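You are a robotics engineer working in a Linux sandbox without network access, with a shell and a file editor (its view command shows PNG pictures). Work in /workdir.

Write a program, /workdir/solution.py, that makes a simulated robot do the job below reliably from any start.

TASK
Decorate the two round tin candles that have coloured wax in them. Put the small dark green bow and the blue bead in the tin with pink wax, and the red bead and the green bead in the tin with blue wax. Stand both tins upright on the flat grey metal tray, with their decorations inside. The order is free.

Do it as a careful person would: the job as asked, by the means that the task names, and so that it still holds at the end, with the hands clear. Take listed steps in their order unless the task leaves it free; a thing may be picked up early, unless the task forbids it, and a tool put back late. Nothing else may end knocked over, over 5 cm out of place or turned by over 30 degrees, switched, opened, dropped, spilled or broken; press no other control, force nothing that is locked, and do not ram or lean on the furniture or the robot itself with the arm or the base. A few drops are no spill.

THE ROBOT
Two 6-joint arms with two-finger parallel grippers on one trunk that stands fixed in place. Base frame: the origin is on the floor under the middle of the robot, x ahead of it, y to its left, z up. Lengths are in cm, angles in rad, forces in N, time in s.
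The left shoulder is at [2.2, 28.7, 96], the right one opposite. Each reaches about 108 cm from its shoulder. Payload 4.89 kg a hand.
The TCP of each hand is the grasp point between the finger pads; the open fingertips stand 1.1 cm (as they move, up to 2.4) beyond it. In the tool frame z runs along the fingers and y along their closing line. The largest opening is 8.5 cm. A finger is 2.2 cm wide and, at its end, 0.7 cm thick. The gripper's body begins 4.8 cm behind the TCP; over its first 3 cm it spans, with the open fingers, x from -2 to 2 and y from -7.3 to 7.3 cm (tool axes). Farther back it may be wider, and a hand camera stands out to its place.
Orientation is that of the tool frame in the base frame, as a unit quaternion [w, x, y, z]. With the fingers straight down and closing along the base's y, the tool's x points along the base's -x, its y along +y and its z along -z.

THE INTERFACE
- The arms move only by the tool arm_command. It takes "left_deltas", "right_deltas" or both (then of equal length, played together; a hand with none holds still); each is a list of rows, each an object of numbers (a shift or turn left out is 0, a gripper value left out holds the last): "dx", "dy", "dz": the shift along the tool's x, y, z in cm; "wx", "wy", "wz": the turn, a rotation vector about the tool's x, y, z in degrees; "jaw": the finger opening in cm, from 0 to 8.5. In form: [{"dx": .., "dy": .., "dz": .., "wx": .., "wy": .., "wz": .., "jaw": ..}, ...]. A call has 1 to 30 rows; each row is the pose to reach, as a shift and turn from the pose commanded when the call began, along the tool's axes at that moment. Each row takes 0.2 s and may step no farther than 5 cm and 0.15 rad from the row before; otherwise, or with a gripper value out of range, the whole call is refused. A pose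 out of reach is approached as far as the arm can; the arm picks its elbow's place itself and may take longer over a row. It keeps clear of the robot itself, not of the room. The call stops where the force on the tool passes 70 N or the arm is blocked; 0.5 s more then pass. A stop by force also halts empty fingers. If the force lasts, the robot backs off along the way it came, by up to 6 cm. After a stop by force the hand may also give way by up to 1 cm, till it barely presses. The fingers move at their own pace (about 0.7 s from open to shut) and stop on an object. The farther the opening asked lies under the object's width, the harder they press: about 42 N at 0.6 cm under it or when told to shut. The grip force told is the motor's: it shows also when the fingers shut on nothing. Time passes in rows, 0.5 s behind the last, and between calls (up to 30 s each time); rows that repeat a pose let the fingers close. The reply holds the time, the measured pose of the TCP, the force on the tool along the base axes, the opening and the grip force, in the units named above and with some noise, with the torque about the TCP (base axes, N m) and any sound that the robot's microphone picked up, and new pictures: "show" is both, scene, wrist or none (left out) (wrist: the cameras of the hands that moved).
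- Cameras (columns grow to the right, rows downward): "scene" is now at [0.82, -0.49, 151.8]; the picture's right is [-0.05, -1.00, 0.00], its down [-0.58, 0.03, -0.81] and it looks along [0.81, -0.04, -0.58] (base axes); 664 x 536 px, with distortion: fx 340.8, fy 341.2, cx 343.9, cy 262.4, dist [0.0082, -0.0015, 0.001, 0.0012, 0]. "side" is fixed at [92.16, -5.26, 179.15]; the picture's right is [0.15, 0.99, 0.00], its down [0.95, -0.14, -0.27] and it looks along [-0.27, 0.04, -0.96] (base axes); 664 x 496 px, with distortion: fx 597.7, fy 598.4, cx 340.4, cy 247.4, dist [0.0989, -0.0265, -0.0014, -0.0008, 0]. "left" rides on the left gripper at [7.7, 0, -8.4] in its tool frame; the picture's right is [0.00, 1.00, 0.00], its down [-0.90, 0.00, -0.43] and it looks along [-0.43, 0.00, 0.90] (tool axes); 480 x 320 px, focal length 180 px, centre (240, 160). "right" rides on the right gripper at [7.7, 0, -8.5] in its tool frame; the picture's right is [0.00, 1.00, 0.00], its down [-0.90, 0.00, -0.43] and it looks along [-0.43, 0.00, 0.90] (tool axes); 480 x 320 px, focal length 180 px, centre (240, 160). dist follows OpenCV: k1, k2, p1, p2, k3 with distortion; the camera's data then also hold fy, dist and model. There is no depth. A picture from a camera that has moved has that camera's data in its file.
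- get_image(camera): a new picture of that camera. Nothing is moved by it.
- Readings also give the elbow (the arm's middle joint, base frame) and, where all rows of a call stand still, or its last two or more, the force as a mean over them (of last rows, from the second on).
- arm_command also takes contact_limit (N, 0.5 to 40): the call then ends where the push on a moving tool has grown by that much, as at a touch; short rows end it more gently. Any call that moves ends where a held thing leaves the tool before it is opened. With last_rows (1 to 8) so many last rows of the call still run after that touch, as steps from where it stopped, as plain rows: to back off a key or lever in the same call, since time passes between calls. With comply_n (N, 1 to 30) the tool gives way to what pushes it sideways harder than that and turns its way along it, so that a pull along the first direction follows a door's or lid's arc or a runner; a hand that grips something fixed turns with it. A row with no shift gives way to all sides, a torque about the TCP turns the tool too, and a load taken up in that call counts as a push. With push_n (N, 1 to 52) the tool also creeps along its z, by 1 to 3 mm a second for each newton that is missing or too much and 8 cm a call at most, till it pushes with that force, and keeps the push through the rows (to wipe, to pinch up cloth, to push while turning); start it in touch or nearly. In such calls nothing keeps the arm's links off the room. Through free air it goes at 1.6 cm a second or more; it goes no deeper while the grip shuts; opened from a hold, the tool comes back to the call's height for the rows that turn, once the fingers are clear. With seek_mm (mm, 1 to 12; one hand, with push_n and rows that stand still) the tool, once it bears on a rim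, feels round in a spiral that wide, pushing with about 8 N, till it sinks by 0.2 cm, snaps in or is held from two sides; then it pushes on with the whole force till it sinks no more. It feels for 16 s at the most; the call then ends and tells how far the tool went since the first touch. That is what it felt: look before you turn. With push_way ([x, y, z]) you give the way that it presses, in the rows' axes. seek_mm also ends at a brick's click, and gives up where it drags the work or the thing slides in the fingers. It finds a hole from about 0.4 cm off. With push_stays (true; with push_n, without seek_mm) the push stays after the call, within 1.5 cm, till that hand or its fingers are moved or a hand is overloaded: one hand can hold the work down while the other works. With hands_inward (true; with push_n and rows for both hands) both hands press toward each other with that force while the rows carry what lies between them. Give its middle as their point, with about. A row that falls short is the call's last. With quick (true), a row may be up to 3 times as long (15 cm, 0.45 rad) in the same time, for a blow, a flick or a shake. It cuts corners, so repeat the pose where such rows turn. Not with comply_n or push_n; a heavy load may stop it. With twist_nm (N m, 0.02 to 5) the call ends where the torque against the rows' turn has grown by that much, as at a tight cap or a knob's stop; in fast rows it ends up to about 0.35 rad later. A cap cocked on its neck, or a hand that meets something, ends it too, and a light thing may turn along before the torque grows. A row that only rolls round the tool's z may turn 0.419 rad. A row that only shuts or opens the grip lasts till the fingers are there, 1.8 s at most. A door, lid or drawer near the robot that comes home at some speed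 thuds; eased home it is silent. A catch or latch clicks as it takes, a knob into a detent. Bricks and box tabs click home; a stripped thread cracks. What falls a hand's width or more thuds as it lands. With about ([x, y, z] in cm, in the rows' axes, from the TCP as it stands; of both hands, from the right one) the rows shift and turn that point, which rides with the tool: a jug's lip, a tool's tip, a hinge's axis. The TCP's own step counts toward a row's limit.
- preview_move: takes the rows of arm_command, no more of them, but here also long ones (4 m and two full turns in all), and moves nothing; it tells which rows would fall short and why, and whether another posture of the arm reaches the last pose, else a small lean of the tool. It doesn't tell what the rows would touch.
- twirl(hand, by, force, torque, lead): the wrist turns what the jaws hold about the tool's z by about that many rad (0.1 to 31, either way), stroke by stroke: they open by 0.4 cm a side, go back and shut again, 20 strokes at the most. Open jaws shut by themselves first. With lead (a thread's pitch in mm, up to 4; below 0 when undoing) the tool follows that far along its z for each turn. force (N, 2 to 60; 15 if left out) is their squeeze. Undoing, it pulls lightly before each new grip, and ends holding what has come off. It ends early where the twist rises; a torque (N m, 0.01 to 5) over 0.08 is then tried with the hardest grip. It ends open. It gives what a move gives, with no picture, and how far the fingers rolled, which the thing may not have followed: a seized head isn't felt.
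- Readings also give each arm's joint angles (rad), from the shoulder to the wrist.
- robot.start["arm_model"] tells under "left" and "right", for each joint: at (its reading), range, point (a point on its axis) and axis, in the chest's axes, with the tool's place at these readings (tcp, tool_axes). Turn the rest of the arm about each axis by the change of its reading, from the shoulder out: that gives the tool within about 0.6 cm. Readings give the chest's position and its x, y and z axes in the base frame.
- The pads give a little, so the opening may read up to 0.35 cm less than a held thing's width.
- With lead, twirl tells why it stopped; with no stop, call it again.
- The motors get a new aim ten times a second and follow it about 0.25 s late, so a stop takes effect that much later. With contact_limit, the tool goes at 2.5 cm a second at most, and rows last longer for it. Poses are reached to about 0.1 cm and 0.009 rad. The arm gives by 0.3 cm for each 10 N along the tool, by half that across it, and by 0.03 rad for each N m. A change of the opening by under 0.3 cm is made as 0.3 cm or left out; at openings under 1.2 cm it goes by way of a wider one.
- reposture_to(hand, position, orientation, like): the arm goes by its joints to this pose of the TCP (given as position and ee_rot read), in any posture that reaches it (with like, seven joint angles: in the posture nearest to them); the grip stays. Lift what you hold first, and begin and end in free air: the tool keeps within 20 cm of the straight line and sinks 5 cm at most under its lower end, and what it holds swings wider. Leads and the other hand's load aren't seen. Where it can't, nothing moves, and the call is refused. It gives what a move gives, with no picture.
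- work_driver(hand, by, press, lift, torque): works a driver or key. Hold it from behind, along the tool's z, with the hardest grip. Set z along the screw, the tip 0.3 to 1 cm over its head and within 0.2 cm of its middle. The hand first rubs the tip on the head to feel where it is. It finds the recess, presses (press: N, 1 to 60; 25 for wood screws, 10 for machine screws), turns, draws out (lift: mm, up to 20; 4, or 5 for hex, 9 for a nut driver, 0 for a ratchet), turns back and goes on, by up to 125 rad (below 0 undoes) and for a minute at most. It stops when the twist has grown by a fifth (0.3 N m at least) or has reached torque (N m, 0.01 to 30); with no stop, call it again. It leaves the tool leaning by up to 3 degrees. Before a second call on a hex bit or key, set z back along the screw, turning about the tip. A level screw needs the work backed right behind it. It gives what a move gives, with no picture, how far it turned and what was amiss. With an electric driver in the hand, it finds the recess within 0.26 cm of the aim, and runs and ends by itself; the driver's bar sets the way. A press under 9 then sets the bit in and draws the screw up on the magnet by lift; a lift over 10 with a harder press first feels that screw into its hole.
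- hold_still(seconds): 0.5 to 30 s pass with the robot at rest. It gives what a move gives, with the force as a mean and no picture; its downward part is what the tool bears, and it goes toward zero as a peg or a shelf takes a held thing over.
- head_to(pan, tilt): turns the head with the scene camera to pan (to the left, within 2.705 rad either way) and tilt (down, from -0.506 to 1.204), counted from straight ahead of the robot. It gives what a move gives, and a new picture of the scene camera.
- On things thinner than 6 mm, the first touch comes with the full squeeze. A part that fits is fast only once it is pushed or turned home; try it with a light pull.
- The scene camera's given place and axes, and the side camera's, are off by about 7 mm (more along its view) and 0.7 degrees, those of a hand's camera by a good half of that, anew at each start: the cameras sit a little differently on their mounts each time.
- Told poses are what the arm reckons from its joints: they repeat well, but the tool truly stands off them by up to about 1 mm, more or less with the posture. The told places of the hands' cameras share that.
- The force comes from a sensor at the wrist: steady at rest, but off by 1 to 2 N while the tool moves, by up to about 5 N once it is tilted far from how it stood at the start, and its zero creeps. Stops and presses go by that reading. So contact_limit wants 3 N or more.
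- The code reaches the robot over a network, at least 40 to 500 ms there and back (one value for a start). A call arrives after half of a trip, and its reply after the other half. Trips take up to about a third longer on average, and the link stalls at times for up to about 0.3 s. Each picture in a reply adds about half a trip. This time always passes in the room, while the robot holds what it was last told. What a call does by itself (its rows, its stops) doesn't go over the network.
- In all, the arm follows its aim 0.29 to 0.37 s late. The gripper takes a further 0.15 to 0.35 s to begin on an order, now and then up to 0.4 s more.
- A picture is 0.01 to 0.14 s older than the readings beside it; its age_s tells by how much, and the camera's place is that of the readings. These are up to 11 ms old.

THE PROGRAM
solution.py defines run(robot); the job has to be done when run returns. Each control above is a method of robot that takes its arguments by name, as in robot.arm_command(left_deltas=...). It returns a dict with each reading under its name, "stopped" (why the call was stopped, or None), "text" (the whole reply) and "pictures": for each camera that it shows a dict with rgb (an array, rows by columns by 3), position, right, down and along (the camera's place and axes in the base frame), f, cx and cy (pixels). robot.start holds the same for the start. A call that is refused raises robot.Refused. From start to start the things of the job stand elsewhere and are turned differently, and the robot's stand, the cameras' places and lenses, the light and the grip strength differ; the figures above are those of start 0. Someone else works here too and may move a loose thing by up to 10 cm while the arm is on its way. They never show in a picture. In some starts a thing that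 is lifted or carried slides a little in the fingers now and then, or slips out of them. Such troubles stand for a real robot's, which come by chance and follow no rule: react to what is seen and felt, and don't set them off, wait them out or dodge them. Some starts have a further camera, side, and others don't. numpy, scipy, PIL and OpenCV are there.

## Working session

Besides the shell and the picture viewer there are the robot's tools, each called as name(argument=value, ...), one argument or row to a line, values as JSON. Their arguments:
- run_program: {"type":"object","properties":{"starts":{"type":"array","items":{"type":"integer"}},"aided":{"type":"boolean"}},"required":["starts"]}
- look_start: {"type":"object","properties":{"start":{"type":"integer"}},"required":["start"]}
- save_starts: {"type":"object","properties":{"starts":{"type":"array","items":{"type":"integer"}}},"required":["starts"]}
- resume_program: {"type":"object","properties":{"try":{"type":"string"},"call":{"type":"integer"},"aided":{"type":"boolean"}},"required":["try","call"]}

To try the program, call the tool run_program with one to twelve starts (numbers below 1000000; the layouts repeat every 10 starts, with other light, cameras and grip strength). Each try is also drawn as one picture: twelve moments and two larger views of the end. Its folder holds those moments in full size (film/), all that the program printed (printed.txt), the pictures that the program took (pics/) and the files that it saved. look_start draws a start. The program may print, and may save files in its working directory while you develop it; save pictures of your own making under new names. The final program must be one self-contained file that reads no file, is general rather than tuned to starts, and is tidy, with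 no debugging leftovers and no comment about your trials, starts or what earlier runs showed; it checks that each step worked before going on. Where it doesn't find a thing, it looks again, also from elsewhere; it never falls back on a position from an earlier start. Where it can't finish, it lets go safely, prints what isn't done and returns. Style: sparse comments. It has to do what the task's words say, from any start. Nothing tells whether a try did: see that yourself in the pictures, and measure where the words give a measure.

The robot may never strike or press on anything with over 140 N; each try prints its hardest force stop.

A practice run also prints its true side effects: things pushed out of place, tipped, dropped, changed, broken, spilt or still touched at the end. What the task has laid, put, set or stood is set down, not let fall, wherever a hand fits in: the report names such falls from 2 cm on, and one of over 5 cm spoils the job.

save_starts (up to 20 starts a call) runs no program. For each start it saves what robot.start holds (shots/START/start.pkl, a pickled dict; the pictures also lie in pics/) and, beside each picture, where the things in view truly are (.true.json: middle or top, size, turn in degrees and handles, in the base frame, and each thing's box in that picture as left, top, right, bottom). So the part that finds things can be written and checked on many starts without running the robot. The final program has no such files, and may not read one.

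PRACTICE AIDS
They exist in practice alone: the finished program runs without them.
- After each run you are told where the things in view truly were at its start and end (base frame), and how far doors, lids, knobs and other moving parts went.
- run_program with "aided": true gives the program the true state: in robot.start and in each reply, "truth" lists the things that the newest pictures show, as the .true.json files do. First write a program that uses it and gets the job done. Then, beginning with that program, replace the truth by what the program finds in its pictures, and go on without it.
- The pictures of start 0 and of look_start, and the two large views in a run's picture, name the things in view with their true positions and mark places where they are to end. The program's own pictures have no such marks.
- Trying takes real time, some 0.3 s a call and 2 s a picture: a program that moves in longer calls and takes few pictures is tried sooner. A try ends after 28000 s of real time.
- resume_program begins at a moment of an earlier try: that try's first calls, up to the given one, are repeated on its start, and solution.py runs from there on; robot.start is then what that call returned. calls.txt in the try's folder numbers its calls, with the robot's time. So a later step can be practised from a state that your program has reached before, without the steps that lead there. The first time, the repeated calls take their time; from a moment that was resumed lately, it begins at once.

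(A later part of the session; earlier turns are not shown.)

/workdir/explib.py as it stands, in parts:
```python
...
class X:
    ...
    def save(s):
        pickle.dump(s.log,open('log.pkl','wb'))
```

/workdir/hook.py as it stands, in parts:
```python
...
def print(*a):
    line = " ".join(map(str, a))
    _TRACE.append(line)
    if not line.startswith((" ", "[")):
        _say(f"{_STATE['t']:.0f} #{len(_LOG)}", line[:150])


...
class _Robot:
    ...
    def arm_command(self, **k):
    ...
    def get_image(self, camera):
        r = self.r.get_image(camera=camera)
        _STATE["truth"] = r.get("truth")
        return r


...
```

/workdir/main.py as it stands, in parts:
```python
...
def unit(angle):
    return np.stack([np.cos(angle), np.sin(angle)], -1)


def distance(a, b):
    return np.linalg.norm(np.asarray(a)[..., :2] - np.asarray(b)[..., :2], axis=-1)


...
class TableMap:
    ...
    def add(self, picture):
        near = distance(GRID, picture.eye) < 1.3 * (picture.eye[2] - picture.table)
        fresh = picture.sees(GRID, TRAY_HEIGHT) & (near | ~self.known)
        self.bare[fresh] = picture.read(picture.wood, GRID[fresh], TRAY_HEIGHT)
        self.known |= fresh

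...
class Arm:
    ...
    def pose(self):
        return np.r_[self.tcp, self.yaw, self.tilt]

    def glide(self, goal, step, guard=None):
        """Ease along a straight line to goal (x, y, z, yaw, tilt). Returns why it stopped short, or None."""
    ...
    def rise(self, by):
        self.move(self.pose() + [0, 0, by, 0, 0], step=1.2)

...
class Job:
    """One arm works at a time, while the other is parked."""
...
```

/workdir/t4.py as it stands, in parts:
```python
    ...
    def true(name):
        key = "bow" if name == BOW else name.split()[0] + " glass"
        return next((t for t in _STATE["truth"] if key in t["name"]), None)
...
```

run_program(
  starts=[2010,2011,2012,2013,2014,2015,2016,2017,2018,2019],
)

```text
start 2010: the program ran to its end; ended at 528 s after 242 calls; force stops 0; side effects: none; picture: runs/040_start2010/film.png
truly, at the start (base frame, cm): green resin bow middle [66.3, -9.6, 75.2], turned 121.0 degrees; candle tin middle [90.2, 1.7, 76.3], turned 45.0 degrees; blue glass bead middle [73.8, -14.9, 75.7], turned 53.0 degrees; cooling tray middle [73.5, 31.2, 75.6], turned -63.0 degrees; red glass bead middle [71.2, 5.5, 75.7], turned 115.0 degrees; candle tin middle [82.3, -33.3, 76.3], turned 172.0 degrees; green glass bead middle [85.4, -22.4, 75.6], turned -16.0 degrees; cream glass bead middle [78.0, -25.0, 75.5], turned -90.0 degrees; kitchen scale tare button middle [93.9, 27.5, 76.9], slid to -0.0 (shut 0.0, open 0.2)
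truly, at the end (base frame, cm): green resin bow middle [70.4, 29.0, 76.5], turned 172.0 degrees; candle tin middle [69.3, 29.2, 76.7], turned 57.0 degrees; blue glass bead middle [68.2, 29.5, 76.5], turned 62.0 degrees; cooling tray middle [73.5, 31.2, 75.6], turned -63.0 degrees; red glass bead middle [77.1, 32.4, 76.5], turned 96.0 degrees; candle tin middle [77.9, 33.3, 76.7], turned -132.0 degrees; green glass bead middle [78.4, 34.1, 76.4], turned 25.0 degrees
truly, parts that move: kitchen scale tare button slides from 0 (shut) to 2 (open) mm: -0 at the start, -0 to -0 on the way, -0 at the end; orange socket button slides from 0 (shut) to 3 (open) mm: -0 at the start, -0 to -0 on the way, -0 at the end; red socket button slides from 0 (shut) to 3 (open) mm: -0 at the start, -0 to -0 on the way, -0 at the end; green socket button slides from 0 (shut) to 3 (open) mm: -0 at the start, -0 to -0 on the way, -0 at the end; hot plate dial turns from 0 (shut) to 243 (open) degrees: 0 at the start, 0 to 0 on the way, 0 at the end; blue socket button slides from 0 (shut) to 3 (open) mm: -0 at the start, -0 to -0 on the way, -0 at the end; yellow socket button slides from 0 (shut) to 3 (open) mm: -0 at the start, -0 to -0 on the way, -0 at the end
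Done: both tins stand on the tray with their decorations inside.

start 2011: the program ran to its end; ended at 452 s after 230 calls; force stops 0; side effects: none; picture: runs/040_start2011/film.png
truly, at the start (base frame, cm): green resin bow middle [89.9, 16.2, 75.2], turned 41.0 degrees; candle tin middle [77.6, -6.7, 76.3], turned 34.0 degrees; blue glass bead middle [69.7, -19.5, 75.7], turned -127.0 degrees; cooling tray middle [71.2, 32.9, 75.6], turned 168.0 degrees; red glass bead middle [63.1, 2.7, 75.7], turned 25.0 degrees; candle tin middle [83.9, -29.1, 76.3], turned -151.0 degrees; green glass bead middle [72.0, -13.6, 75.6], turned -42.0 degrees; cream glass bead middle [73.0, -25.0, 75.5], turned -90.0 degrees; kitchen scale tare button middle [88.9, 27.5, 76.9], slid to -0.0 (shut 0.0, open 0.2)
truly, at the end (base frame, cm): green resin bow middle [73.0, 37.7, 76.5], turned 7.0 degrees; candle tin middle [71.9, 37.6, 76.7], turned 69.0 degrees; blue glass bead middle [70.5, 37.1, 76.5], turned -78.0 degrees; cooling tray middle [71.2, 32.9, 75.6], turned 168.0 degrees; red glass bead middle [68.9, 27.8, 76.5], turned 21.0 degrees; candle tin middle [69.8, 28.3, 76.7], turned -113.0 degrees; green glass bead middle [70.8, 28.7, 76.4], turned -74.0 degrees
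truly, parts that move: kitchen scale tare button slides from 0 (shut) to 2 (open) mm: -0 at the start, -0 to -0 on the way, -0 at the end; orange socket button slides from 0 (shut) to 3 (open) mm: -0 at the start, -0 to -0 on the way, -0 at the end; red socket button slides from 0 (shut) to 3 (open) mm: -0 at the start, -0 to -0 on the way, -0 at the end; green socket button slides from 0 (shut) to 3 (open) mm: -0 at the start, -0 to -0 on the way, -0 at the end; hot plate dial turns from 0 (shut) to 243 (open) degrees: 0 at the start, 0 to 0 on the way, 0 at the end; blue socket button slides from 0 (shut) to 3 (open) mm: -0 at the start, -0 to -0 on the way, -0 at the end; yellow socket button slides from 0 (shut) to 3 (open) mm: -0 at the start, -0 to -0 on the way, -0 at the end
Done: both tins stand on the tray with their decorations inside.

start 2012: the program ran to its end; ended at 419 s after 207 calls; force stops 0; side effects: none; picture: runs/040_start2012/film.png
truly, at the start (base frame, cm): green resin bow middle [87.8, 0.3, 75.2], turned 154.0 degrees; candle tin middle [79.2, 2.2, 76.3], turned 128.0 degrees; blue glass bead middle [64.0, 1.6, 75.7], turned 124.0 degrees; cooling tray middle [70.6, 22.0, 75.6], turned 125.0 degrees; red glass bead middle [63.7, -9.9, 75.7], turned 124.0 degrees; candle tin middle [94.6, -22.8, 76.3], turned -6.0 degrees; green glass bead middle [73.4, -7.4, 75.6], turned 80.0 degrees; kitchen scale tare button middle [88.9, 27.5, 76.9], slid to -0.0 (shut 0.0, open 0.2); cream glass bead middle [73.0, -25.0, 75.5], turned -90.0 degrees
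truly, at the end (base frame, cm): green resin bow middle [74.9, 25.2, 76.4], turned 168.0 degrees; candle tin middle [74.9, 24.6, 76.7], turned 146.0 degrees; blue glass bead middle [75.6, 24.0, 76.5], turned 141.0 degrees; cooling tray middle [70.6, 22.0, 75.6], turned 125.0 degrees; red glass bead middle [66.1, 18.7, 76.5], turned 142.0 degrees; candle tin middle [66.8, 19.2, 76.7], turned 21.0 degrees; green glass bead middle [67.5, 19.8, 76.4], turned 100.0 degrees
truly, parts that move: kitchen scale tare button slides from 0 (shut) to 2 (open) mm: -0 at the start, -0 to -0 on the way, -0 at the end; orange socket button slides from 0 (shut) to 3 (open) mm: -0 at the start, -0 to -0 on the way, -0 at the end; red socket button slides from 0 (shut) to 3 (open) mm: -0 at the start, -0 to -0 on the way, -0 at the end; green socket button slides from 0 (shut) to 3 (open) mm: -0 at the start, -0 to -0 on the way, -0 at the end; hot plate dial turns from 0 (shut) to 243 (open) degrees: 0 at the start, 0 to 0 on the way, 0 at the end; blue socket button slides from 0 (shut) to 3 (open) mm: -0 at the start, -0 to -0 on the way, -0 at the end; yellow socket button slides from 0 (shut) to 3 (open) mm: -0 at the start, -0 to -0 on the way, -0 at the end; glue gun trigger turns from 0 (shut) to 20 (open) degrees: -0 at the start, -0 to -0 on the way, -0 at the end
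Done: both tins stand on the tray with their decorations inside.

start 2013: the program ran to its end; ended at 377 s after 198 calls; force stops 0; side effects: none; picture: runs/040_start2013/film.png
truly, at the start (base frame, cm): green resin bow middle [87.1, 12.2, 75.2], turned 177.0 degrees; candle tin middle [86.4, -7.3, 76.3], turned -25.0 degrees; blue glass bead middle [61.9, -16.8, 75.7], turned -9.0 degrees; cooling tray middle [74.3, 19.9, 75.6], turned -165.0 degrees; red glass bead middle [77.1, -34.2, 75.7], turned 43.0 degrees; candle tin middle [75.9, -12.0, 76.3], turned -22.0 degrees; green glass bead middle [71.5, -19.9, 75.6], turned -64.0 degrees; cream glass bead middle [73.0, -25.0, 75.5], turned -90.0 degrees; hot plate dial middle [97.5, -47.1, 77.8], turned to 0.0 degrees (shut 0.0, open 243.0); steel stirring spoon middle [102.8, -43.9, 85.8], turned 28.0 degrees; steel melting pot middle [101.9, -42.1, 85.0], turned -97.0 degrees; candle tin middle [97.5, -56.2, 76.3], turned -90.0 degrees; hot plate middle [106.0, -43.4, 78.5], turned -91.0 degrees; hot plate plug middle [106.2, -23.0, 79.1], turned -95.0 degrees; candle tin middle [95.9, -62.8, 76.3], turned -90.0 degrees; yellow socket button middle [103.1, -15.2, 78.1], slid to -0.0 (shut 0.0, open 0.3)
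truly, at the end (base frame, cm): green resin bow middle [74.4, 24.5, 76.4], turned 156.0 degrees; candle tin middle [73.2, 24.4, 76.7], turned -2.0 degrees; blue glass bead middle [72.8, 23.1, 76.4], turned -85.0 degrees; cooling tray middle [74.3, 19.9, 75.6], turned -165.0 degrees; red glass bead middle [74.9, 14.7, 76.5], turned 88.0 degrees; candle tin middle [75.5, 15.1, 76.7], turned -4.0 degrees; green glass bead middle [76.4, 15.4, 76.4], turned -50.0 degrees
truly, parts that move: hot plate dial turns from 0 (shut) to 243 (open) degrees: 0 at the start, 0 to 0 on the way, 0 at the end; yellow socket button slides from 0 (shut) to 3 (open) mm: -0 at the start, -0 to -0 on the way, -0 at the end; kitchen scale tare button slides from 0 (shut) to 2 (open) mm: -0 at the start, -0 to -0 on the way, -0 at the end; orange socket button slides from 0 (shut) to 3 (open) mm: -0 at the start, -0 to -0 on the way, -0 at the end; red socket button slides from 0 (shut) to 3 (open) mm: -0 at the start, -0 to -0 on the way, -0 at the end; green socket button slides from 0 (shut) to 3 (open) mm: -0 at the start, -0 to -0 on the way, -0 at the end; blue socket button slides from 0 (shut) to 3 (open) mm: -0 at the start, -0 to -0 on the way, -0 at the end
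Done: both tins stand on the tray with their decorations inside.

start 2014: the program ran to its end; ended at 430 s after 200 calls; force stops 0; side effects: none; picture: runs/040_start2014/film.png
truly, at the start (base frame, cm): green resin bow middle [78.7, -20.6, 75.2], turned -42.0 degrees; candle tin middle [91.7, -3.9, 76.3], turned -155.0 degrees; blue glass bead middle [87.6, -28.3, 75.7], turned 11.0 degrees; cooling tray middle [75.3, 8.6, 75.6], turned 156.0 degrees; red glass bead middle [67.9, -27.3, 75.7], turned 166.0 degrees; candle tin middle [89.3, -18.6, 76.3], turned -127.0 degrees; green glass bead middle [80.5, -9.8, 75.6], turned 64.0 degrees; cream glass bead middle [78.0, -30.0, 75.5], turned -90.0 degrees
truly, at the end (base frame, cm): green resin bow middle [77.8, 13.6, 76.5], turned -1.0 degrees; candle tin middle [77.3, 12.9, 76.7], turned -152.0 degrees; blue glass bead middle [76.5, 12.5, 76.5], turned 26.0 degrees; cooling tray middle [75.3, 8.6, 75.6], turned 156.0 degrees; red glass bead middle [72.5, 3.8, 76.5], turned 148.0 degrees; candle tin middle [73.4, 4.1, 76.7], turned -104.0 degrees; green glass bead middle [74.1, 4.7, 76.4], turned 83.0 degrees
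truly, parts that move: kitchen scale tare button slides from 0 (shut) to 2 (open) mm: -0 at the start, -0 to -0 on the way, -0 at the end; orange socket button slides from 0 (shut) to 3 (open) mm: -0 at the start, -0 to -0 on the way, -0 at the end; red socket button slides from 0 (shut) to 3 (open) mm: -0 at the start, -0 to -0 on the way, -0 at the end; green socket button slides from 0 (shut) to 3 (open) mm: -0 at the start, -0 to -0 on the way, -0 at the end; yellow socket button slides from 0 (shut) to 3 (open) mm: -0 at the start, -0 to -0 on the way, -0 at the end; hot plate dial turns from 0 (shut) to 243 (open) degrees: 0 at the start, 0 to 0 on the way, 0 at the end; blue socket button slides from 0 (shut) to 3 (open) mm: -0 at the start, -0 to -0 on the way, -0 at the end
Trying again: the bow has moved
Done: both tins stand on the tray with their decorations inside.

start 2015: the program ran to its end; ended at 442 s after 221 calls; force stops 0; side effects: none; picture: runs/040_start2015/film.png
truly, at the start (base frame, cm): green resin bow middle [81.3, -7.7, 75.2], turned -109.0 degrees; candle tin middle [77.2, 9.6, 76.3], turned -91.0 degrees; blue glass bead middle [81.2, 2.8, 75.7], turned 148.0 degrees; cooling tray middle [77.4, 34.7, 75.6], turned -68.0 degrees; red glass bead middle [74.3, -33.9, 75.7], turned -44.0 degrees; candle tin middle [87.1, -22.9, 76.3], turned 161.0 degrees; green glass bead middle [72.7, -14.4, 75.6], turned -2.0 degrees; cream glass bead middle [78.0, -25.0, 75.5], turned -90.0 degrees
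truly, at the end (base frame, cm): green resin bow middle [82.3, 35.2, 76.4], turned -136.0 degrees; candle tin middle [81.7, 36.1, 76.7], turned -71.0 degrees; blue glass bead middle [80.7, 35.0, 76.4], turned 109.0 degrees; cooling tray middle [77.4, 34.7, 75.6], turned -68.0 degrees; red glass bead middle [71.7, 32.2, 76.5], turned -33.0 degrees; candle tin middle [72.9, 32.5, 76.7], turned -158.0 degrees; green glass bead middle [73.5, 33.2, 76.4], turned 29.0 degrees
truly, parts that move: kitchen scale tare button slides from 0 (shut) to 2 (open) mm: -0 at the start, -0 to -0 on the way, -0 at the end; orange socket button slides from 0 (shut) to 3 (open) mm: -0 at the start, -0 to -0 on the way, -0 at the end; green socket button slides from 0 (shut) to 3 (open) mm: -0 at the start, -0 to -0 on the way, -0 at the end; yellow socket button slides from 0 (shut) to 3 (open) mm: -0 at the start, -0 to -0 on the way, -0 at the end; red socket button slides from 0 (shut) to 3 (open) mm: -0 at the start, -0 to -0 on the way, -0 at the end; blue socket button slides from 0 (shut) to 3 (open) mm: -0 at the start, -0 to -0 on the way, -0 at the end; hot plate dial turns from 0 (shut) to 243 (open) degrees: 0 at the start, 0 to 0 on the way, 0 at the end
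Trying again: the bow is not where it was expected
Done: both tins stand on the tray with their decorations inside.

start 2016: the program ran to its end; ended at 789 s after 404 calls; force stops 0; side effects: none; picture: runs/040_start2016/film.png
truly, at the start (base frame, cm): green resin bow middle [75.6, -16.5, 75.2], turned 169.0 degrees; candle tin middle [90.6, -0.2, 76.3], turned -127.0 degrees; blue glass bead middle [69.1, -5.1, 75.7], turned -52.0 degrees; cooling tray middle [74.2, 20.6, 75.6], turned -70.0 degrees; red glass bead middle [75.8, -21.1, 75.7], turned 83.0 degrees; candle tin middle [96.2, -27.4, 76.3], turned 90.0 degrees; green glass bead middle [82.1, -13.3, 75.6], turned 98.0 degrees; cream glass bead middle [78.0, -25.0, 75.5], turned -90.0 degrees; kitchen scale tare button middle [93.9, 27.5, 76.9], slid to -0.0 (shut 0.0, open 0.2)
truly, at the end (base frame, cm): green resin bow middle [104.5, 16.8, 75.2], turned 90.0 degrees; candle tin middle [69.3, 19.0, 76.7], turned -119.0 degrees; blue glass bead middle [68.9, 17.6, 76.4], turned -143.0 degrees; cooling tray middle [74.2, 20.6, 75.6], turned -70.0 degrees; red glass bead middle [77.5, 20.8, 76.5], turned 154.0 degrees; candle tin middle [78.3, 21.9, 76.7], turned 125.0 degrees; green glass bead middle [78.7, 22.5, 76.4], turned 128.0 degrees
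truly, parts that move: kitchen scale tare button slides from 0 (shut) to 2 (open) mm: -0 at the start, -0 to -0 on the way, -0 at the end; orange socket button slides from 0 (shut) to 3 (open) mm: -0 at the start, -0 to -0 on the way, -0 at the end; red socket button slides from 0 (shut) to 3 (open) mm: -0 at the start, -0 to -0 on the way, -0 at the end; green socket button slides from 0 (shut) to 3 (open) mm: -0 at the start, -0 to -0 on the way, -0 at the end; yellow socket button slides from 0 (shut) to 3 (open) mm: -0 at the start, -0 to -0 on the way, -0 at the end; hot plate dial turns from 0 (shut) to 243 (open) degrees: 0 at the start, 0 to 0 on the way, 0 at the end; blue socket button slides from 0 (shut) to 3 (open) mm: -0 at the start, -0 to -0 on the way, -0 at the end; glue gun trigger turns from 0 (shut) to 20 (open) degrees: -0 at the start, -0 to -0 on the way, -0 at the end
Not confirmed: the bow was let go at the pink tin and shows nowhere; it may lie under the wax.

start 2017: the program ran to its end; ended at 458 s after 233 calls; force stops 0; side effects: none; picture: runs/040_start2017/film.png
truly, at the start (base frame, cm): green resin bow middle [68.8, 27.2, 75.2], turned 35.0 degrees; candle tin middle [84.2, -1.5, 76.3], turned -25.0 degrees; blue glass bead middle [80.6, -15.3, 75.7], turned -108.0 degrees; cooling tray middle [83.0, 15.0, 75.6], turned -90.0 degrees; red glass bead middle [75.7, -19.9, 75.7], turned -16.0 degrees; candle tin middle [87.5, -26.7, 76.3], turned 14.0 degrees; green glass bead middle [78.2, -28.1, 75.6], turned 57.0 degrees; cream glass bead middle [78.0, -25.0, 75.5], turned -90.0 degrees
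truly, at the end (base frame, cm): green resin bow middle [78.9, 14.1, 76.0], turned 4.0 degrees; candle tin middle [78.0, 14.8, 76.7], turned -15.0 degrees; blue glass bead middle [77.2, 14.4, 76.5], turned -104.0 degrees; cooling tray middle [83.0, 15.0, 75.6], turned -90.0 degrees; red glass bead middle [87.1, 13.6, 76.5], turned -31.0 degrees; candle tin middle [87.6, 14.7, 76.7], turned 45.0 degrees; green glass bead middle [88.1, 15.4, 76.4], turned 144.0 degrees
truly, parts that move: kitchen scale tare button slides from 0 (shut) to 2 (open) mm: -0 at the start, -0 to -0 on the way, -0 at the end; yellow socket button slides from 0 (shut) to 3 (open) mm: -0 at the start, -0 to -0 on the way, -0 at the end; orange socket button slides from 0 (shut) to 3 (open) mm: -0 at the start, -0 to -0 on the way, -0 at the end; red socket button slides from 0 (shut) to 3 (open) mm: -0 at the start, -0 to -0 on the way, -0 at the end; green socket button slides from 0 (shut) to 3 (open) mm: -0 at the start, -0 to -0 on the way, -0 at the end; hot plate dial turns from 0 (shut) to 243 (open) degrees: 0 at the start, 0 to 0 on the way, 0 at the end; blue socket button slides from 0 (shut) to 3 (open) mm: -0 at the start, -0 to -0 on the way, -0 at the end
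Done: both tins stand on the tray with their decorations inside.

start 2018: the program ran to its end; ended at 422 s after 196 calls; force stops 0; side effects: none; picture: runs/040_start2018/film.png
truly, at the start (base frame, cm): green resin bow middle [73.5, -19.5, 75.2], turned 168.0 degrees; candle tin middle [69.3, -8.4, 76.3], turned 104.0 degrees; blue glass bead middle [79.2, -0.6, 75.7], turned -41.0 degrees; cooling tray middle [77.5, 14.4, 75.6], turned -50.0 degrees; red glass bead middle [87.0, -6.0, 75.7], turned 99.0 degrees; candle tin middle [86.6, -12.5, 76.3], turned -32.0 degrees; green glass bead middle [77.6, -21.6, 75.6], turned 50.0 degrees; cream glass bead middle [78.0, -30.0, 75.5], turned -90.0 degrees
truly, at the end (base frame, cm): green resin bow middle [81.9, 18.3, 76.5], turned -145.0 degrees; candle tin middle [81.0, 17.6, 76.7], turned 125.0 degrees; blue glass bead middle [80.3, 16.9, 76.5], turned -48.0 degrees; cooling tray middle [77.5, 14.4, 75.6], turned -50.0 degrees; red glass bead middle [73.1, 10.3, 76.5], turned 7.0 degrees; candle tin middle [73.7, 11.4, 76.7], turned -11.0 degrees; green glass bead middle [75.0, 11.7, 76.4], turned 97.0 degrees
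truly, parts that move: kitchen scale tare button slides from 0 (shut) to 2 (open) mm: -0 at the start, -0 to -0 on the way, -0 at the end; red socket button slides from 0 (shut) to 3 (open) mm: -0 at the start, -0 to -0 on the way, -0 at the end; green socket button slides from 0 (shut) to 3 (open) mm: -0 at the start, -0 to -0 on the way, -0 at the end; orange socket button slides from 0 (shut) to 3 (open) mm: -0 at the start, -0 to -0 on the way, -0 at the end; hot plate dial turns from 0 (shut) to 243 (open) degrees: 0 at the start, 0 to 0 on the way, 0 at the end; blue socket button slides from 0 (shut) to 3 (open) mm: -0 at the start, -0 to -0 on the way, -0 at the end; yellow socket button slides from 0 (shut) to 3 (open) mm: -0 at the start, -0 to -0 on the way, -0 at the end
Done: both tins stand on the tray with their decorations inside.

start 2019: the program ran to its end; ended at 476 s after 239 calls; force stops 0; side effects: none; picture: runs/040_start2019/film.png
truly, at the start (base frame, cm): green resin bow middle [71.4, -4.1, 75.2], turned 170.0 degrees; candle tin middle [87.8, -12.7, 76.3], turned -170.0 degrees; blue glass bead middle [63.8, 1.0, 75.7], turned -105.0 degrees; cooling tray middle [70.2, 29.1, 75.6], turned 161.0 degrees; red glass bead middle [70.7, -23.9, 75.7], turned 178.0 degrees; candle tin middle [75.5, 6.0, 76.3], turned 168.0 degrees; green glass bead middle [86.9, 1.5, 75.6], turned -88.0 degrees; cream glass bead middle [73.0, -20.0, 75.5], turned -90.0 degrees
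truly, at the end (base frame, cm): green resin bow middle [72.2, 34.3, 76.0], turned -155.0 degrees; candle tin middle [71.7, 33.3, 76.7], turned -134.0 degrees; blue glass bead middle [71.2, 32.2, 76.5], turned -64.0 degrees; cooling tray middle [70.2, 29.1, 75.6], turned 161.0 degrees; red glass bead middle [67.6, 23.4, 76.5], turned 134.0 degrees; candle tin middle [68.5, 24.2, 76.7], turned -180.0 degrees; green glass bead middle [69.3, 24.4, 76.4], turned -78.0 degrees
truly, parts that move: kitchen scale tare button slides from 0 (shut) to 2 (open) mm: -0 at the start, -0 to -0 on the way, -0 at the end; red socket button slides from 0 (shut) to 3 (open) mm: -0 at the start, -0 to -0 on the way, -0 at the end; green socket button slides from 0 (shut) to 3 (open) mm: -0 at the start, -0 to -0 on the way, -0 at the end; yellow socket button slides from 0 (shut) to 3 (open) mm: -0 at the start, -0 to -0 on the way, -0 at the end; blue socket button slides from 0 (shut) to 3 (open) mm: -0 at the start, -0 to -0 on the way, -0 at the end; orange socket button slides from 0 (shut) to 3 (open) mm: -0 at the start, -0 to -0 on the way, -0 at the end; hot plate dial turns from 0 (shut) to 243 (open) degrees: 0 at the start, 0 to 0 on the way, 0 at the end
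Trying again: the bow is not where it was expected
Done: both tins stand on the tray with their decorations inside.
```

```bash
cd /workdir && python3 - <<'E'
import glob,json
from PIL import Image, ImageDraw
fs=[f for f in sorted(glob.glob('runs/040_start2016/pics/*.png')) if 'scene' not in f and 'side' not in f]
fs=fs[10:22]
m=Image.new('RGB',(4*480,3*320))
for i,f in enumerate(fs):
    im=Image.open(f).convert('RGB'); j=json.load(open(f[:-4]+'.json'))
    ImageDraw.Draw(im).text((3,3),f.split('/')[-1]+' '+str(j['position']),fill=(255,255,0))
    m.paste(im,((i%4)*480,(i//4)*320))
m.resize((1560,780)).save('v/a.png')
E
sed -n 30,70p runs/040_start2016/calls.txt | tr '\n' ';'; ls runs | tr '\n' ' ' | tail -c 2500; ls *.py; cat hook.py
```

```text
30 71.9 s arm_command;31 75.8 s arm_command;32 76.0 s get_image;33 78.5 s arm_command;34 80.2 s arm_command;35 80.5 s get_image;36 81.9 s arm_command;37 84.5 s arm_command;38 87.7 s arm_command;39 88.8 s arm_command;40 89.9 s arm_command;41 91.9 s arm_command;42 93.8 s arm_command;43 96.5 s arm_command;44 99.7 s arm_command;45 103.4 s arm_command;46 103.6 s get_image;47 106.0 s arm_command;48 111.5 s arm_command;49 113.6 s arm_command;50 115.4 s arm_command;51 117.7 s arm_command;52 118.8 s arm_command;53 119.0 s get_image;54 121.7 s arm_command;55 121.9 s get_image;56 124.7 s arm_command;57 125.0 s get_image;58 127.6 s arm_command;59 127.9 s get_image;60 130.7 s arm_command;61 130.9 s get_image;62 133.6 s arm_command;63 133.8 s get_image;64 136.5 s arm_command;65 136.7 s get_image;66 139.4 s arm_command;67 139.6 s get_image;68 142.3 s arm_command;69 142.5 s get_image;70 145.1 s arm_command;012_start101 012_start102 012_start103 012_start104 012_start105 012_start107 012_start108 012_start109 023_start200 023_start201 023_start202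 023_start203 023_start204 023_start205 023_start206 023_start207 023_start208 023_start209 030_start207 030_start211 030_start212 030_start215 030_start219 031_start206 031_start207 031_start210 031_start213 031_start214 031_start219 032_start217 032_start218 032_start221 032_start222 033_start218 033_start220 033_start223 033_start224 033_start225 033_start226 038_start218 038_start316 038_start317 038_start322 038_start327 038_start328 038_start344 038_start350 039_start1000 039_start1001 039_start1002 039_start1003 039_start1004 039_start1005 039_start1006 039_start1007 039_start1008 039_start1009 040_start2010 040_start2011 040_start2012 040_start2013 040_start2014 040_start2015 040_start2016 040_start2017 040_start2018 040_start2019 aided1.py
cal.py
crop.py
data.py
ev.py
ev2.py
evt.py
explib.py
feat.py
feat2.py
hook.py
inj.py
main.py
main_v1.py
main_v2.py
main_v3.py
main_v4.py
main_v5.py
main_v6.py
mont.py
p1.py
p2.py
rig.py
rim.py
show.py
solution.py
stats.py
t1.py
t10.py
t11.py
t12.py
t2.py
t3.py
t4.py
t5.py
t6.py
t7.py
t8.py
t9.py
tdet.py
tl.py


import pickle as _pickle
_LOG = []
_TRACE = []
_say = print


def print(*a):
    line = " ".join(map(str, a))
    _TRACE.append(line)
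    if not line.startswith((" ", "[")):
        _say(f"{_STATE['t']:.0f} #{len(_LOG)}", line[:150])


_plain_run = run


def _trace(cls, name, show=lambda r: ""):
    plain = getattr(cls, name)
    def wrapped(self, *a, **k):
        args = " ".join(str(np.round(x, 2)) if isinstance(x, (np.ndarray, float)) else x if isinstance(x, str) else "" for x in a)
        _STATE["tag"] = name + " " + args
        print(f"[{_STATE['t']:.0f} #{len(_LOG)}] {self.arm.side} {name} {args}")
        return plain(self, *a, **k)
    setattr(cls, name, wrapped)


_STATE = dict(t=0, tag="")
for _n in ("tour", "pick", "lower_into", "set_down", "bring_to_middle", "check_tin", "take_back_if_outside", "survey", "put_in", "inspect", "search", "stand_on_tray", "decorate"):
    _trace(Job, _n)


class _Robot:
    def __init__(self, robot):
        self.r, self.start, self.Refused = robot, robot.start, robot.Refused

    def arm_command(self, **k):
        r = self.r.arm_command(**k)
        _STATE["t"] = r["t"]
        side = "left" if "left_deltas" in k else "right"
        rows = k[side + "_deltas"]
        if r["stopped"] or "jaw" in rows[0] and rows[0]["jaw"] < 8 or r.get("sound"):
            print("     ", r["t"], r[side + "_position"], "jaw", rows[0].get("jaw"), r[side + "_width"], "F", r[side + "_ft_force"], (r["stopped"] or "")[:70], r.get("sound") or "")
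        return r

    def get_image(self, camera):
        r = self.r.get_image(camera=camera)
        _STATE["truth"] = r.get("truth")
        return r


_shoot = Arm.shoot


def _logged(self):
    shot = _shoot(self)
    _LOG.append(dict(shot=shot, hand=self.side, tag="survey" if _STATE["tag"].startswith("tour") and self.tcp[2] > 90 else _STATE["tag"], truth=_STATE["truth"], t=_STATE["t"]))
    return shot


Arm.shoot = _logged


def run(robot):
    try:
        _plain_run(_Robot(robot))
    finally:
        _pickle.dump(_LOG[:80], open("log.pkl", "wb"))
        open("trace.txt", "w").write("\n".join(_TRACE))
```

View /workdir/v/a.png

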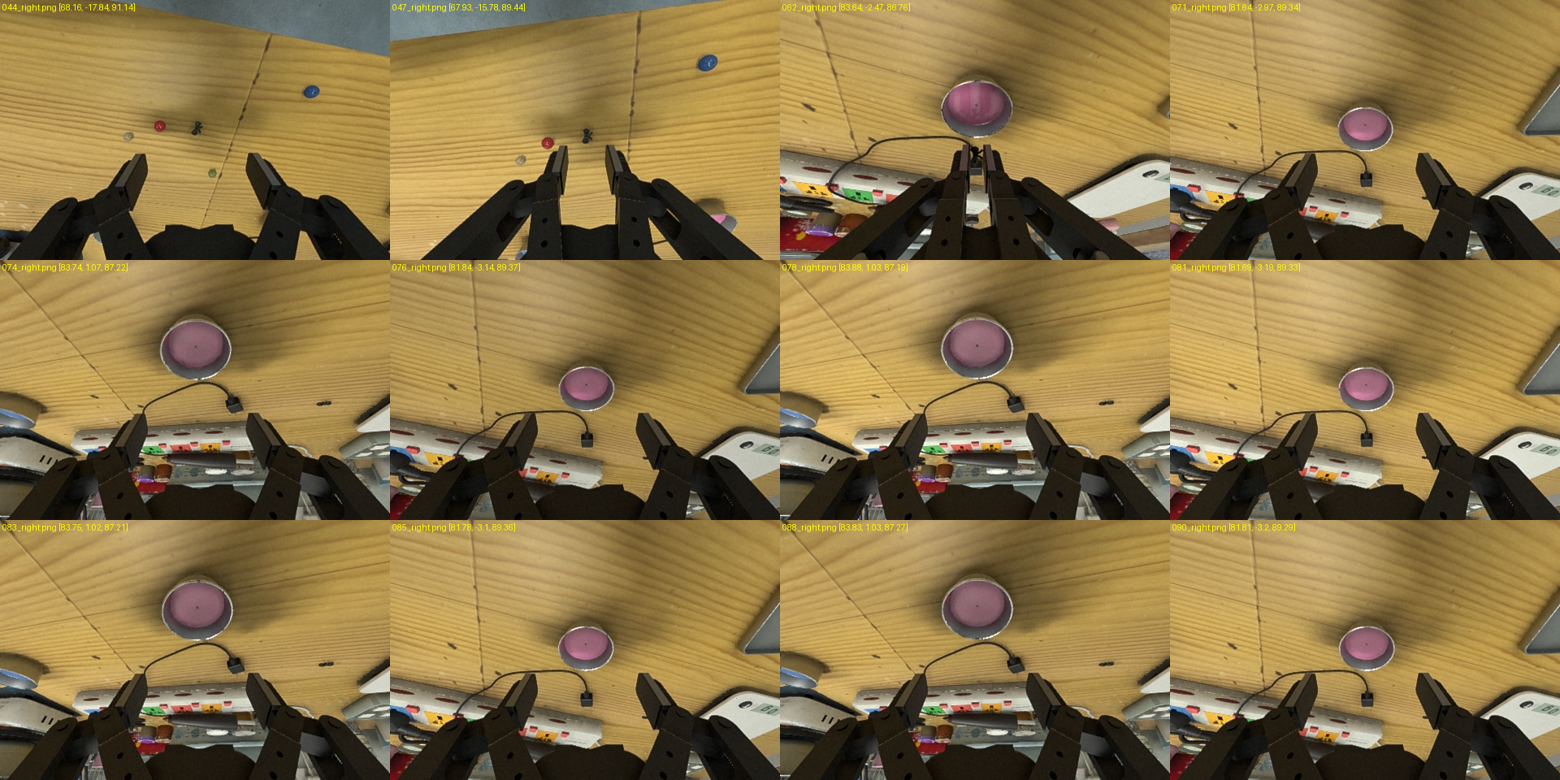

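```bash
cd /workdir && ls -lat | head -40; cat explib.py | head -80; ls -d */ ; ls resumes* 2>/dev/null
```

```text
total 1432
drwxr-xr-x  69 agent agent   4096 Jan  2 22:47 runs
-rw-r--r--   1 agent agent  45654 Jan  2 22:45 solution.py
-rw-r--r--   1 agent agent  45654 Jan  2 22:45 main.py
drwxr-xr-x   7 agent agent   4096 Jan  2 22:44 .
-rw-r--r--   1 agent agent    787 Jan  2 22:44 crop.py
-rw-r--r--   1 agent agent  45328 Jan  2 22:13 main_v6.py
drwxr-xr-x   2 agent agent   4096 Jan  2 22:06 v
-rw-r--r--   1 agent agent   3033 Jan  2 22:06 ev2.py
-rw-r--r--   1 agent agent  45294 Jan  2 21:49 main_v5.py
-rw-r--r--   1 agent agent   1661 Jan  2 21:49 t12.py
drwxr-xr-x 102 agent agent   4096 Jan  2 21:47 shots
-rw-r--r--   1 agent agent    618 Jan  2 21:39 t11.py
-rw-r--r--   1 agent agent   1374 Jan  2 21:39 tdet.py
-rw-r--r--   1 agent agent    702 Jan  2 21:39 t8.py
-rw-r--r--   1 agent agent   1578 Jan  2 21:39 t7.py
-rw-r--r--   1 agent agent    954 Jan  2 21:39 t6.py
-rw-r--r--   1 agent agent   1432 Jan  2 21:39 t5.py
-rw-r--r--   1 agent agent   1419 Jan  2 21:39 evt.py
-rw-r--r--   1 agent agent   3546 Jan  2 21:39 ev.py
-rw-r--r--   1 agent agent    406 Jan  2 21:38 t10.py
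-rw-r--r--   1 agent agent   1043 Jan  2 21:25 t9.py
-rw-r--r--   1 agent agent  44565 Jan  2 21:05 main_v4.py
-rw-r--r--   1 agent agent    850 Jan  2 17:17 inj.py
-rw-r--r--   1 agent agent  42951 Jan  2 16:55 main_v3.py
-rw-r--r--   1 agent agent   3122 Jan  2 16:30 t4.py
-rw-r--r--   1 agent agent   2114 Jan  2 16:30 hook.py
-rw-r--r--   1 agent agent  41993 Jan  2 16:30 main_v2.py
-rw-r--r--   1 agent agent    584 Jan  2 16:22 t2.py
drwxr-xr-x  22 root  root    4096 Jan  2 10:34 ..
drwxr-xr-x   2 agent agent   4096 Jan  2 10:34 pics
drwxr-xr-x   3 agent agent   4096 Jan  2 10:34 start0
-rw-r--r--   1 agent agent   4325 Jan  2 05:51 t3.py
-rw-r--r--   1 agent agent    943 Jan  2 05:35 rig.py
-rw-r--r--   1 agent agent  40771 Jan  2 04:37 main_v1.py
-rw-r--r--   1 agent agent   1651 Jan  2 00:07 feat2.py
-rw-r--r--   1 agent agent   2001 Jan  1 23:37 t1.py
-rw-r--r--   1 agent agent    608 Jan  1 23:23 show.py
-rw-r--r--   1 agent agent  14750 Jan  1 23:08 p2.py
-rw-r--r--   1 agent agent 896802 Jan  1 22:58 F.pkl
import numpy as np, pickle, cv2
from scipy.spatial.transform import Rotation as Rot
BASE={'left':np.array([6.,42.,96.]),'right':np.array([6.,-42.,96.])}
DOWN=np.diag([-1.,1.,-1.])
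def orient(yaw=0.,tilt=0.,way=0.):
    ax=np.array([np.sin(way),-np.cos(way),0])
    return Rot.from_rotvec(ax*tilt).as_matrix()@Rot.from_rotvec([0,0,yaw]).as_matrix()@DOWN
def stretch(h,p,R):
    w=np.asarray(p)-24.2*R[:,2]-BASE[h]
    s=1 if h=='left' else -1
    a=np.arctan2(w[1],w[0])+s*np.arcsin(13.4/np.hypot(w[0],w[1]))
    u=np.array([np.cos(a),np.sin(a),0]);n=np.array([-u[1],u[0],0])
    e=np.cross(R[:,2],n);e/=np.linalg.norm(e)
    w=w-10*e
    return np.hypot(w@u,w[2]),a
class X:
    def __init__(s,robot):
        s.r=robot;s.last=robot.start;s.log=[]
    def pose(s,h):
        q=s.last[h+'_ee_rot'];return np.array(s.last[h+'_position']),Rot.from_quat(list(q[1:])+[q[0]]).as_matrix()
    def rows(s,h,p,R,jaw,step):
        p0,R0=s.pose(h)
        if R is None:R=R0
        d=R0.T@(np.array(p)-p0);w=Rot.from_matrix(R0.T@R).as_rotvec()
        n=int(max(1,np.ceil(np.linalg.norm(d)/step),np.ceil(np.linalg.norm(w)/0.14)))
        out=[]
        for i in range(1,n+1):
            r=dict(zip(['dx','dy','dz','wx','wy','wz'],map(float,np.r_[d,np.degrees(w)]*i/n)))
            if jaw is not None:r['jaw']=jaw
            out.append(r)
        return out
    def go(s,h,p,R=None,jaw=None,step=4,hold=1,**k):
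        while True:
            rows=s.rows(h,p,R,jaw,step)
            if len(rows)+hold<=30:break
            s.last=s.r.arm_command(**{h+'_deltas':rows[:20]})
        s.last=s.r.arm_command(**{h+'_deltas':rows+[rows[-1]]*hold},**k)
        return s.last
    def keep(s,h,tag):
        r=s.last
        s.log.append(dict(tag=tag,hand=h,pic=r['pictures'][h],pose=s.pose(h),width=r[h+'_width'],truth=r.get('truth')))
    def save(s):
        pickle.dump(s.log,open('log.pkl','wb'))
pics/
runs/
shots/
start0/
v/
```

```bash
cd /workdir && cat data.py | head -40; python3 - <<'E'
import json,glob
f=sorted(glob.glob('shots/*/pics/*.true.json'))[:40]
seen=set()
for x in f:
    j=json.load(open(x))
    for t in (j if isinstance(j,list) else j.get('things',j)):
        n=t.get('name') if isinstance(t,dict) else t
        if n not in seen and any(k in n for k in ('bow','tin','wax','wick','bead')):
            seen.add(n); print(t)
E
```

```text
import pickle,glob,numpy as np
def truth(l):
    out=[]
    for t in l['truth'] or []:
        n=t['name']
        if 'centre' not in t: continue
        c=np.array(t['centre'])
        if 'bead' in n:n=n.split()[0]
        elif 'bow' in n:n='bow'
        elif n=='cooling tray':n='tray'
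        elif n=='candle tin' and not(c[1]<-45 and c[0]>92):n='tin'
        else: continue
        out.append((n,c,t['yaw'],t['tilt']))
    return out
def runs(pat='004_*'):
    for d in sorted(glob.glob('runs/'+pat)):
        yield d[5:],pickle.load(open(d+'/log.pkl','rb'))
{'name': 'green resin bow', 'centre': [66.3, -9.6, 75.2], 'size': [2.0, 1.2, 0.5], 'yaw': 121.0, 'tilt': 0, 'foot_top_z': [75.0, 75.5]}
{'name': 'candle tin', 'centre': [90.2, 1.7, 76.3], 'size': [5.8, 5.6, 2.6], 'yaw': 45.0, 'tilt': 0, 'foot_top_z': [75.0, 77.6], 'box': [187, 224, 207, 244]}
{'name': 'blue glass bead', 'centre': [73.8, -14.9, 75.7], 'size': [1.4, 1.3, 1.3], 'yaw': 53.0, 'tilt': 0, 'foot_top_z': [75.0, 76.3]}
{'name': 'red glass bead', 'centre': [71.2, 5.5, 75.7], 'size': [1.4, 1.3, 1.3], 'yaw': 115.0, 'tilt': 0, 'foot_top_z': [75.0, 76.3]}
{'name': 'green glass bead', 'centre': [85.4, -22.4, 75.6], 'size': [1.2, 1.1, 1.1], 'yaw': -16.0, 'tilt': 0, 'foot_top_z': [75.0, 76.1]}
{'name': 'cream glass bead', 'centre': [78.0, -25.0, 75.5], 'size': [1.1, 1.0, 1.0], 'yaw': -90.0, 'tilt': 0, 'foot_top_z': [75.0, 76.0]}
{'name': 'steel melting pot', 'centre': [101.9, -42.1, 85.0], 'size': [14.8, 28.7, 6.0], 'yaw': -97.0, 'tilt': 0, 'foot_top_z': [82.0, 88.0], 'handles': [[92.9, -41.0, 87.5]]}
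```

```bash
cd /workdir && cp main.py main_v7.py && cat > solution.py <<'E'
import numpy as np
from scipy.spatial.transform import Rotation as Rot
def run(robot):
    h='right'
    def tell(tag,r):
        p=robot.get_image(camera=h)
        b=[t for t in p.get('truth',[]) if 'bow' in t['name']]
        print(tag,r['t'],r[h+'_position'],r[h+'_width'],r[h+'_ft_force'],r.get('sound'),[(t['centre'],t['yaw'],t['tilt'],t['foot_top_z']) for t in b])
    r=robot.start
    print(r[h+'_ee_rot'],r.get('stopped'))
    print([ (t['name'],t.get('centre')) for t in robot.get_image(camera=h)['truth'] if 'tin' in t['name'] or 'wax' in t['name']])
    tell('start',r)
    w=r[h+'_width']
    r=robot.arm_command(right_deltas=[{'jaw':w+0.4}]*3); tell('open',r)
    q=r[h+'_ee_rot'];R=Rot.from_quat(list(q[1:])+[q[0]]).as_matrix()
    for k in range(4):
        d=R.T@np.array([0,0,0.8])
        r=robot.arm_command(right_deltas=[dict(dx=d[0],dy=d[1],dz=d[2])]); tell('up',r)
E
```

```text
(no output)
```

resume_program(
  try="040_start2016",
  call=48,
  aided=true,
)

```text
start 2016: the program ran to its end; ended at 120 s after 12 calls; force stops 0; side effects: none; picture: runs/041_start2016/film.png
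truly, at the start (base frame, cm): green resin bow middle [75.6, -16.5, 75.2], turned 169.0 degrees; candle tin middle [90.6, -0.2, 76.3], turned -127.0 degrees; blue glass bead middle [69.1, -5.1, 75.7], turned -52.0 degrees; cooling tray middle [74.2, 20.6, 75.6], turned -70.0 degrees; red glass bead middle [75.8, -21.1, 75.7], turned 83.0 degrees; candle tin middle [96.2, -27.4, 76.3], turned 90.0 degrees; green glass bead middle [82.1, -13.3, 75.6], turned 98.0 degrees; cream glass bead middle [78.0, -25.0, 75.5], turned -90.0 degrees; kitchen scale tare button middle [93.9, 27.5, 76.9], slid to -0.0 (shut 0.0, open 0.2)
truly, at the end (base frame, cm): green resin bow middle [97.7, 13.5, 75.2], turned -26.0 degrees; candle tin middle [90.7, -0.5, 76.3], turned -124.0 degrees; blue glass bead middle [69.1, -5.1, 75.7], turned -52.0 degrees; cooling tray middle [74.2, 20.6, 75.6], turned -70.0 degrees; red glass bead middle [75.8, -21.1, 75.7], turned 83.0 degrees; candle tin middle [96.2, -27.4, 76.3], turned 90.0 degrees; green glass bead middle [82.1, -13.3, 75.6], turned 98.0 degrees; glue gun plug middle [101.3, 3.2, 75.7], turned -70.0 degrees; red socket button middle [109.0, -3.9, 78.1], slid to -0.0 (shut 0.0, open 0.3); orange socket button middle [109.4, 1.7, 78.1], slid to -0.0 (shut 0.0, open 0.3); glue gun cord middle [107.6, -7.7, 76.3]; green socket button middle [108.5, -9.6, 78.1], slid to -0.0 (shut 0.0, open 0.3); power strip middle [110.4, -9.2, 76.5], turned -95.0 degrees; yellow socket button middle [108.1, -15.2, 78.1], slid to -0.0 (shut 0.0, open 0.3); glue gun middle [117.2, -2.9, 78.0], turned -104.0 degrees; blue socket button middle [107.6, -20.8, 78.1], slid to -0.0 (shut 0.0, open 0.3)
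truly, parts that move: kitchen scale tare button slides from 0 (shut) to 2 (open) mm: -0 at the start, -0 to -0 on the way, -0 at the end; orange socket button slides from 0 (shut) to 3 (open) mm: -0 at the start, -0 to -0 on the way, -0 at the end; red socket button slides from 0 (shut) to 3 (open) mm: -0 at the start, -0 to -0 on the way, -0 at the end; green socket button slides from 0 (shut) to 3 (open) mm: -0 at the start, -0 to -0 on the way, -0 at the end; yellow socket button slides from 0 (shut) to 3 (open) mm: -0 at the start, -0 to -0 on the way, -0 at the end; hot plate dial turns from 0 (shut) to 243 (open) degrees: 0 at the start, 0 to 0 on the way, 0 at the end; blue socket button slides from 0 (shut) to 3 (open) mm: -0 at the start, -0 to -0 on the way, -0 at the end; glue gun trigger turns from 0 (shut) to 20 (open) degrees: -0 at the start, -0 to -0 on the way, -0 at the end
[0.104, -0.155, 0.982, 0.018] None
[('candle tin', [90.6, -0.2, 76.3]), ('candle tin', [96.2, -27.4, 76.3])]
start 111.5 [90.29, -0.32, 79.03] 1.26 [0.6, -0.5, 0.1] None [([90.8, -0.2, 76.9], -162.0, 12, [76.5, 77.4])]
open 113.9 [90.29, -0.32, 79.03] 1.63 [0.9, -0.2, 0.2] None [([97.7, 13.5, 75.2], -26.0, 0, [75.0, 75.5])]
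up 115.4 [90.27, -0.33, 79.81] 1.63 [0.6, 0.0, -0.5] None [([97.7, 13.5, 75.2], -26.0, 0, [75.0, 75.5])]
up 116.8 [90.26, -0.32, 80.64] 1.63 [0.3, 0.1, -0.5] None [([97.7, 13.5, 75.2], -26.0, 0, [75.0, 75.5])]
up 118.2 [90.25, -0.33, 81.46] 1.63 [0.5, 0.2, -0.5] None [([97.7, 13.5, 75.2], -26.0, 0, [75.0, 75.5])]
up 119.6 [90.25, -0.33, 82.24] 1.63 [0.4, 0.2, -0.4] None [([97.7, 13.5, 75.2], -26.0, 0, [75.0, 75.5])]
```

```bash
cd /workdir && cat > exp_head.py <<'E'


class Exp:
    def __init__(s, robot, side):
        robot.start.setdefault("chest position", [0, 0, 96.0])
        robot.start["arm_model"] = {k: {"point": [[6.0, g * 42.0, 0.0]]} for k, g in (("left", 1), ("right", -1))}
        s.robot, s.job = robot, Job(robot)
        s.job.arm = s.arm = s.job.arms[side == "right"]
        s.side = side
        s.tins = None

    def truth(s):
        t = s.robot.get_image(camera=s.side)["truth"]
        s.bow = next((x for x in t if "bow" in x["name"]), None)
        tins = [x for x in t if x["name"] == "candle tin"]
        if tins:
            s.tin = min(tins, key=lambda x: distance(x["centre"], s.arm.tcp))
        return s.bow

    def rel(s):
        if not s.bow:
            return None
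        d = np.array(s.bow["centre"]) - s.tin["centre"]
        return f"along {d[:2] @ unit(s.arm.yaw):.2f} across {d[:2] @ unit(s.arm.yaw + np.pi / 2):.2f} z {s.bow['foot_top_z']} tilt {s.bow['tilt']} yaw {s.bow['yaw']} tin {s.tin['centre'][:2]}"
E
cat > e1.py <<'E'


def run(robot):
    e = Exp(robot, "right"); arm = e.arm
    arm.asked_jaw = 0
    e.truth(); print("start", e.rel(), np.round(arm.pose(), 2))
    p0 = arm.pose()
    for along, across in ((0, 0), (0.3, 0), (0.6, 0), (0.9, 0), (-0.6, 0), (-1.0, 0), (0, 0.4), (0, -0.4), (0, 0.8)):
        p = p0.copy(); p[:2] += along * unit(p0[3]) + across * unit(p0[3] + np.pi / 2)
        st = arm.glide(p, 0.3, guard=3)
        st2 = arm.glide(p - [0, 0, 1.3, 0, 0], 0.08, guard=3)
        e.truth(); print(along, across, bool(st), bool(st2), f"sank {p0[2] - arm.tcp[2]:.2f}", e.rel())
        arm.glide(np.r_[arm.tcp[:2], p0[2:]], 0.3)
    arm.rise(4)
    e.truth(); print("end", e.rel())
E
cat main.py exp_head.py e1.py > solution.py
```

```text
(no output)
```

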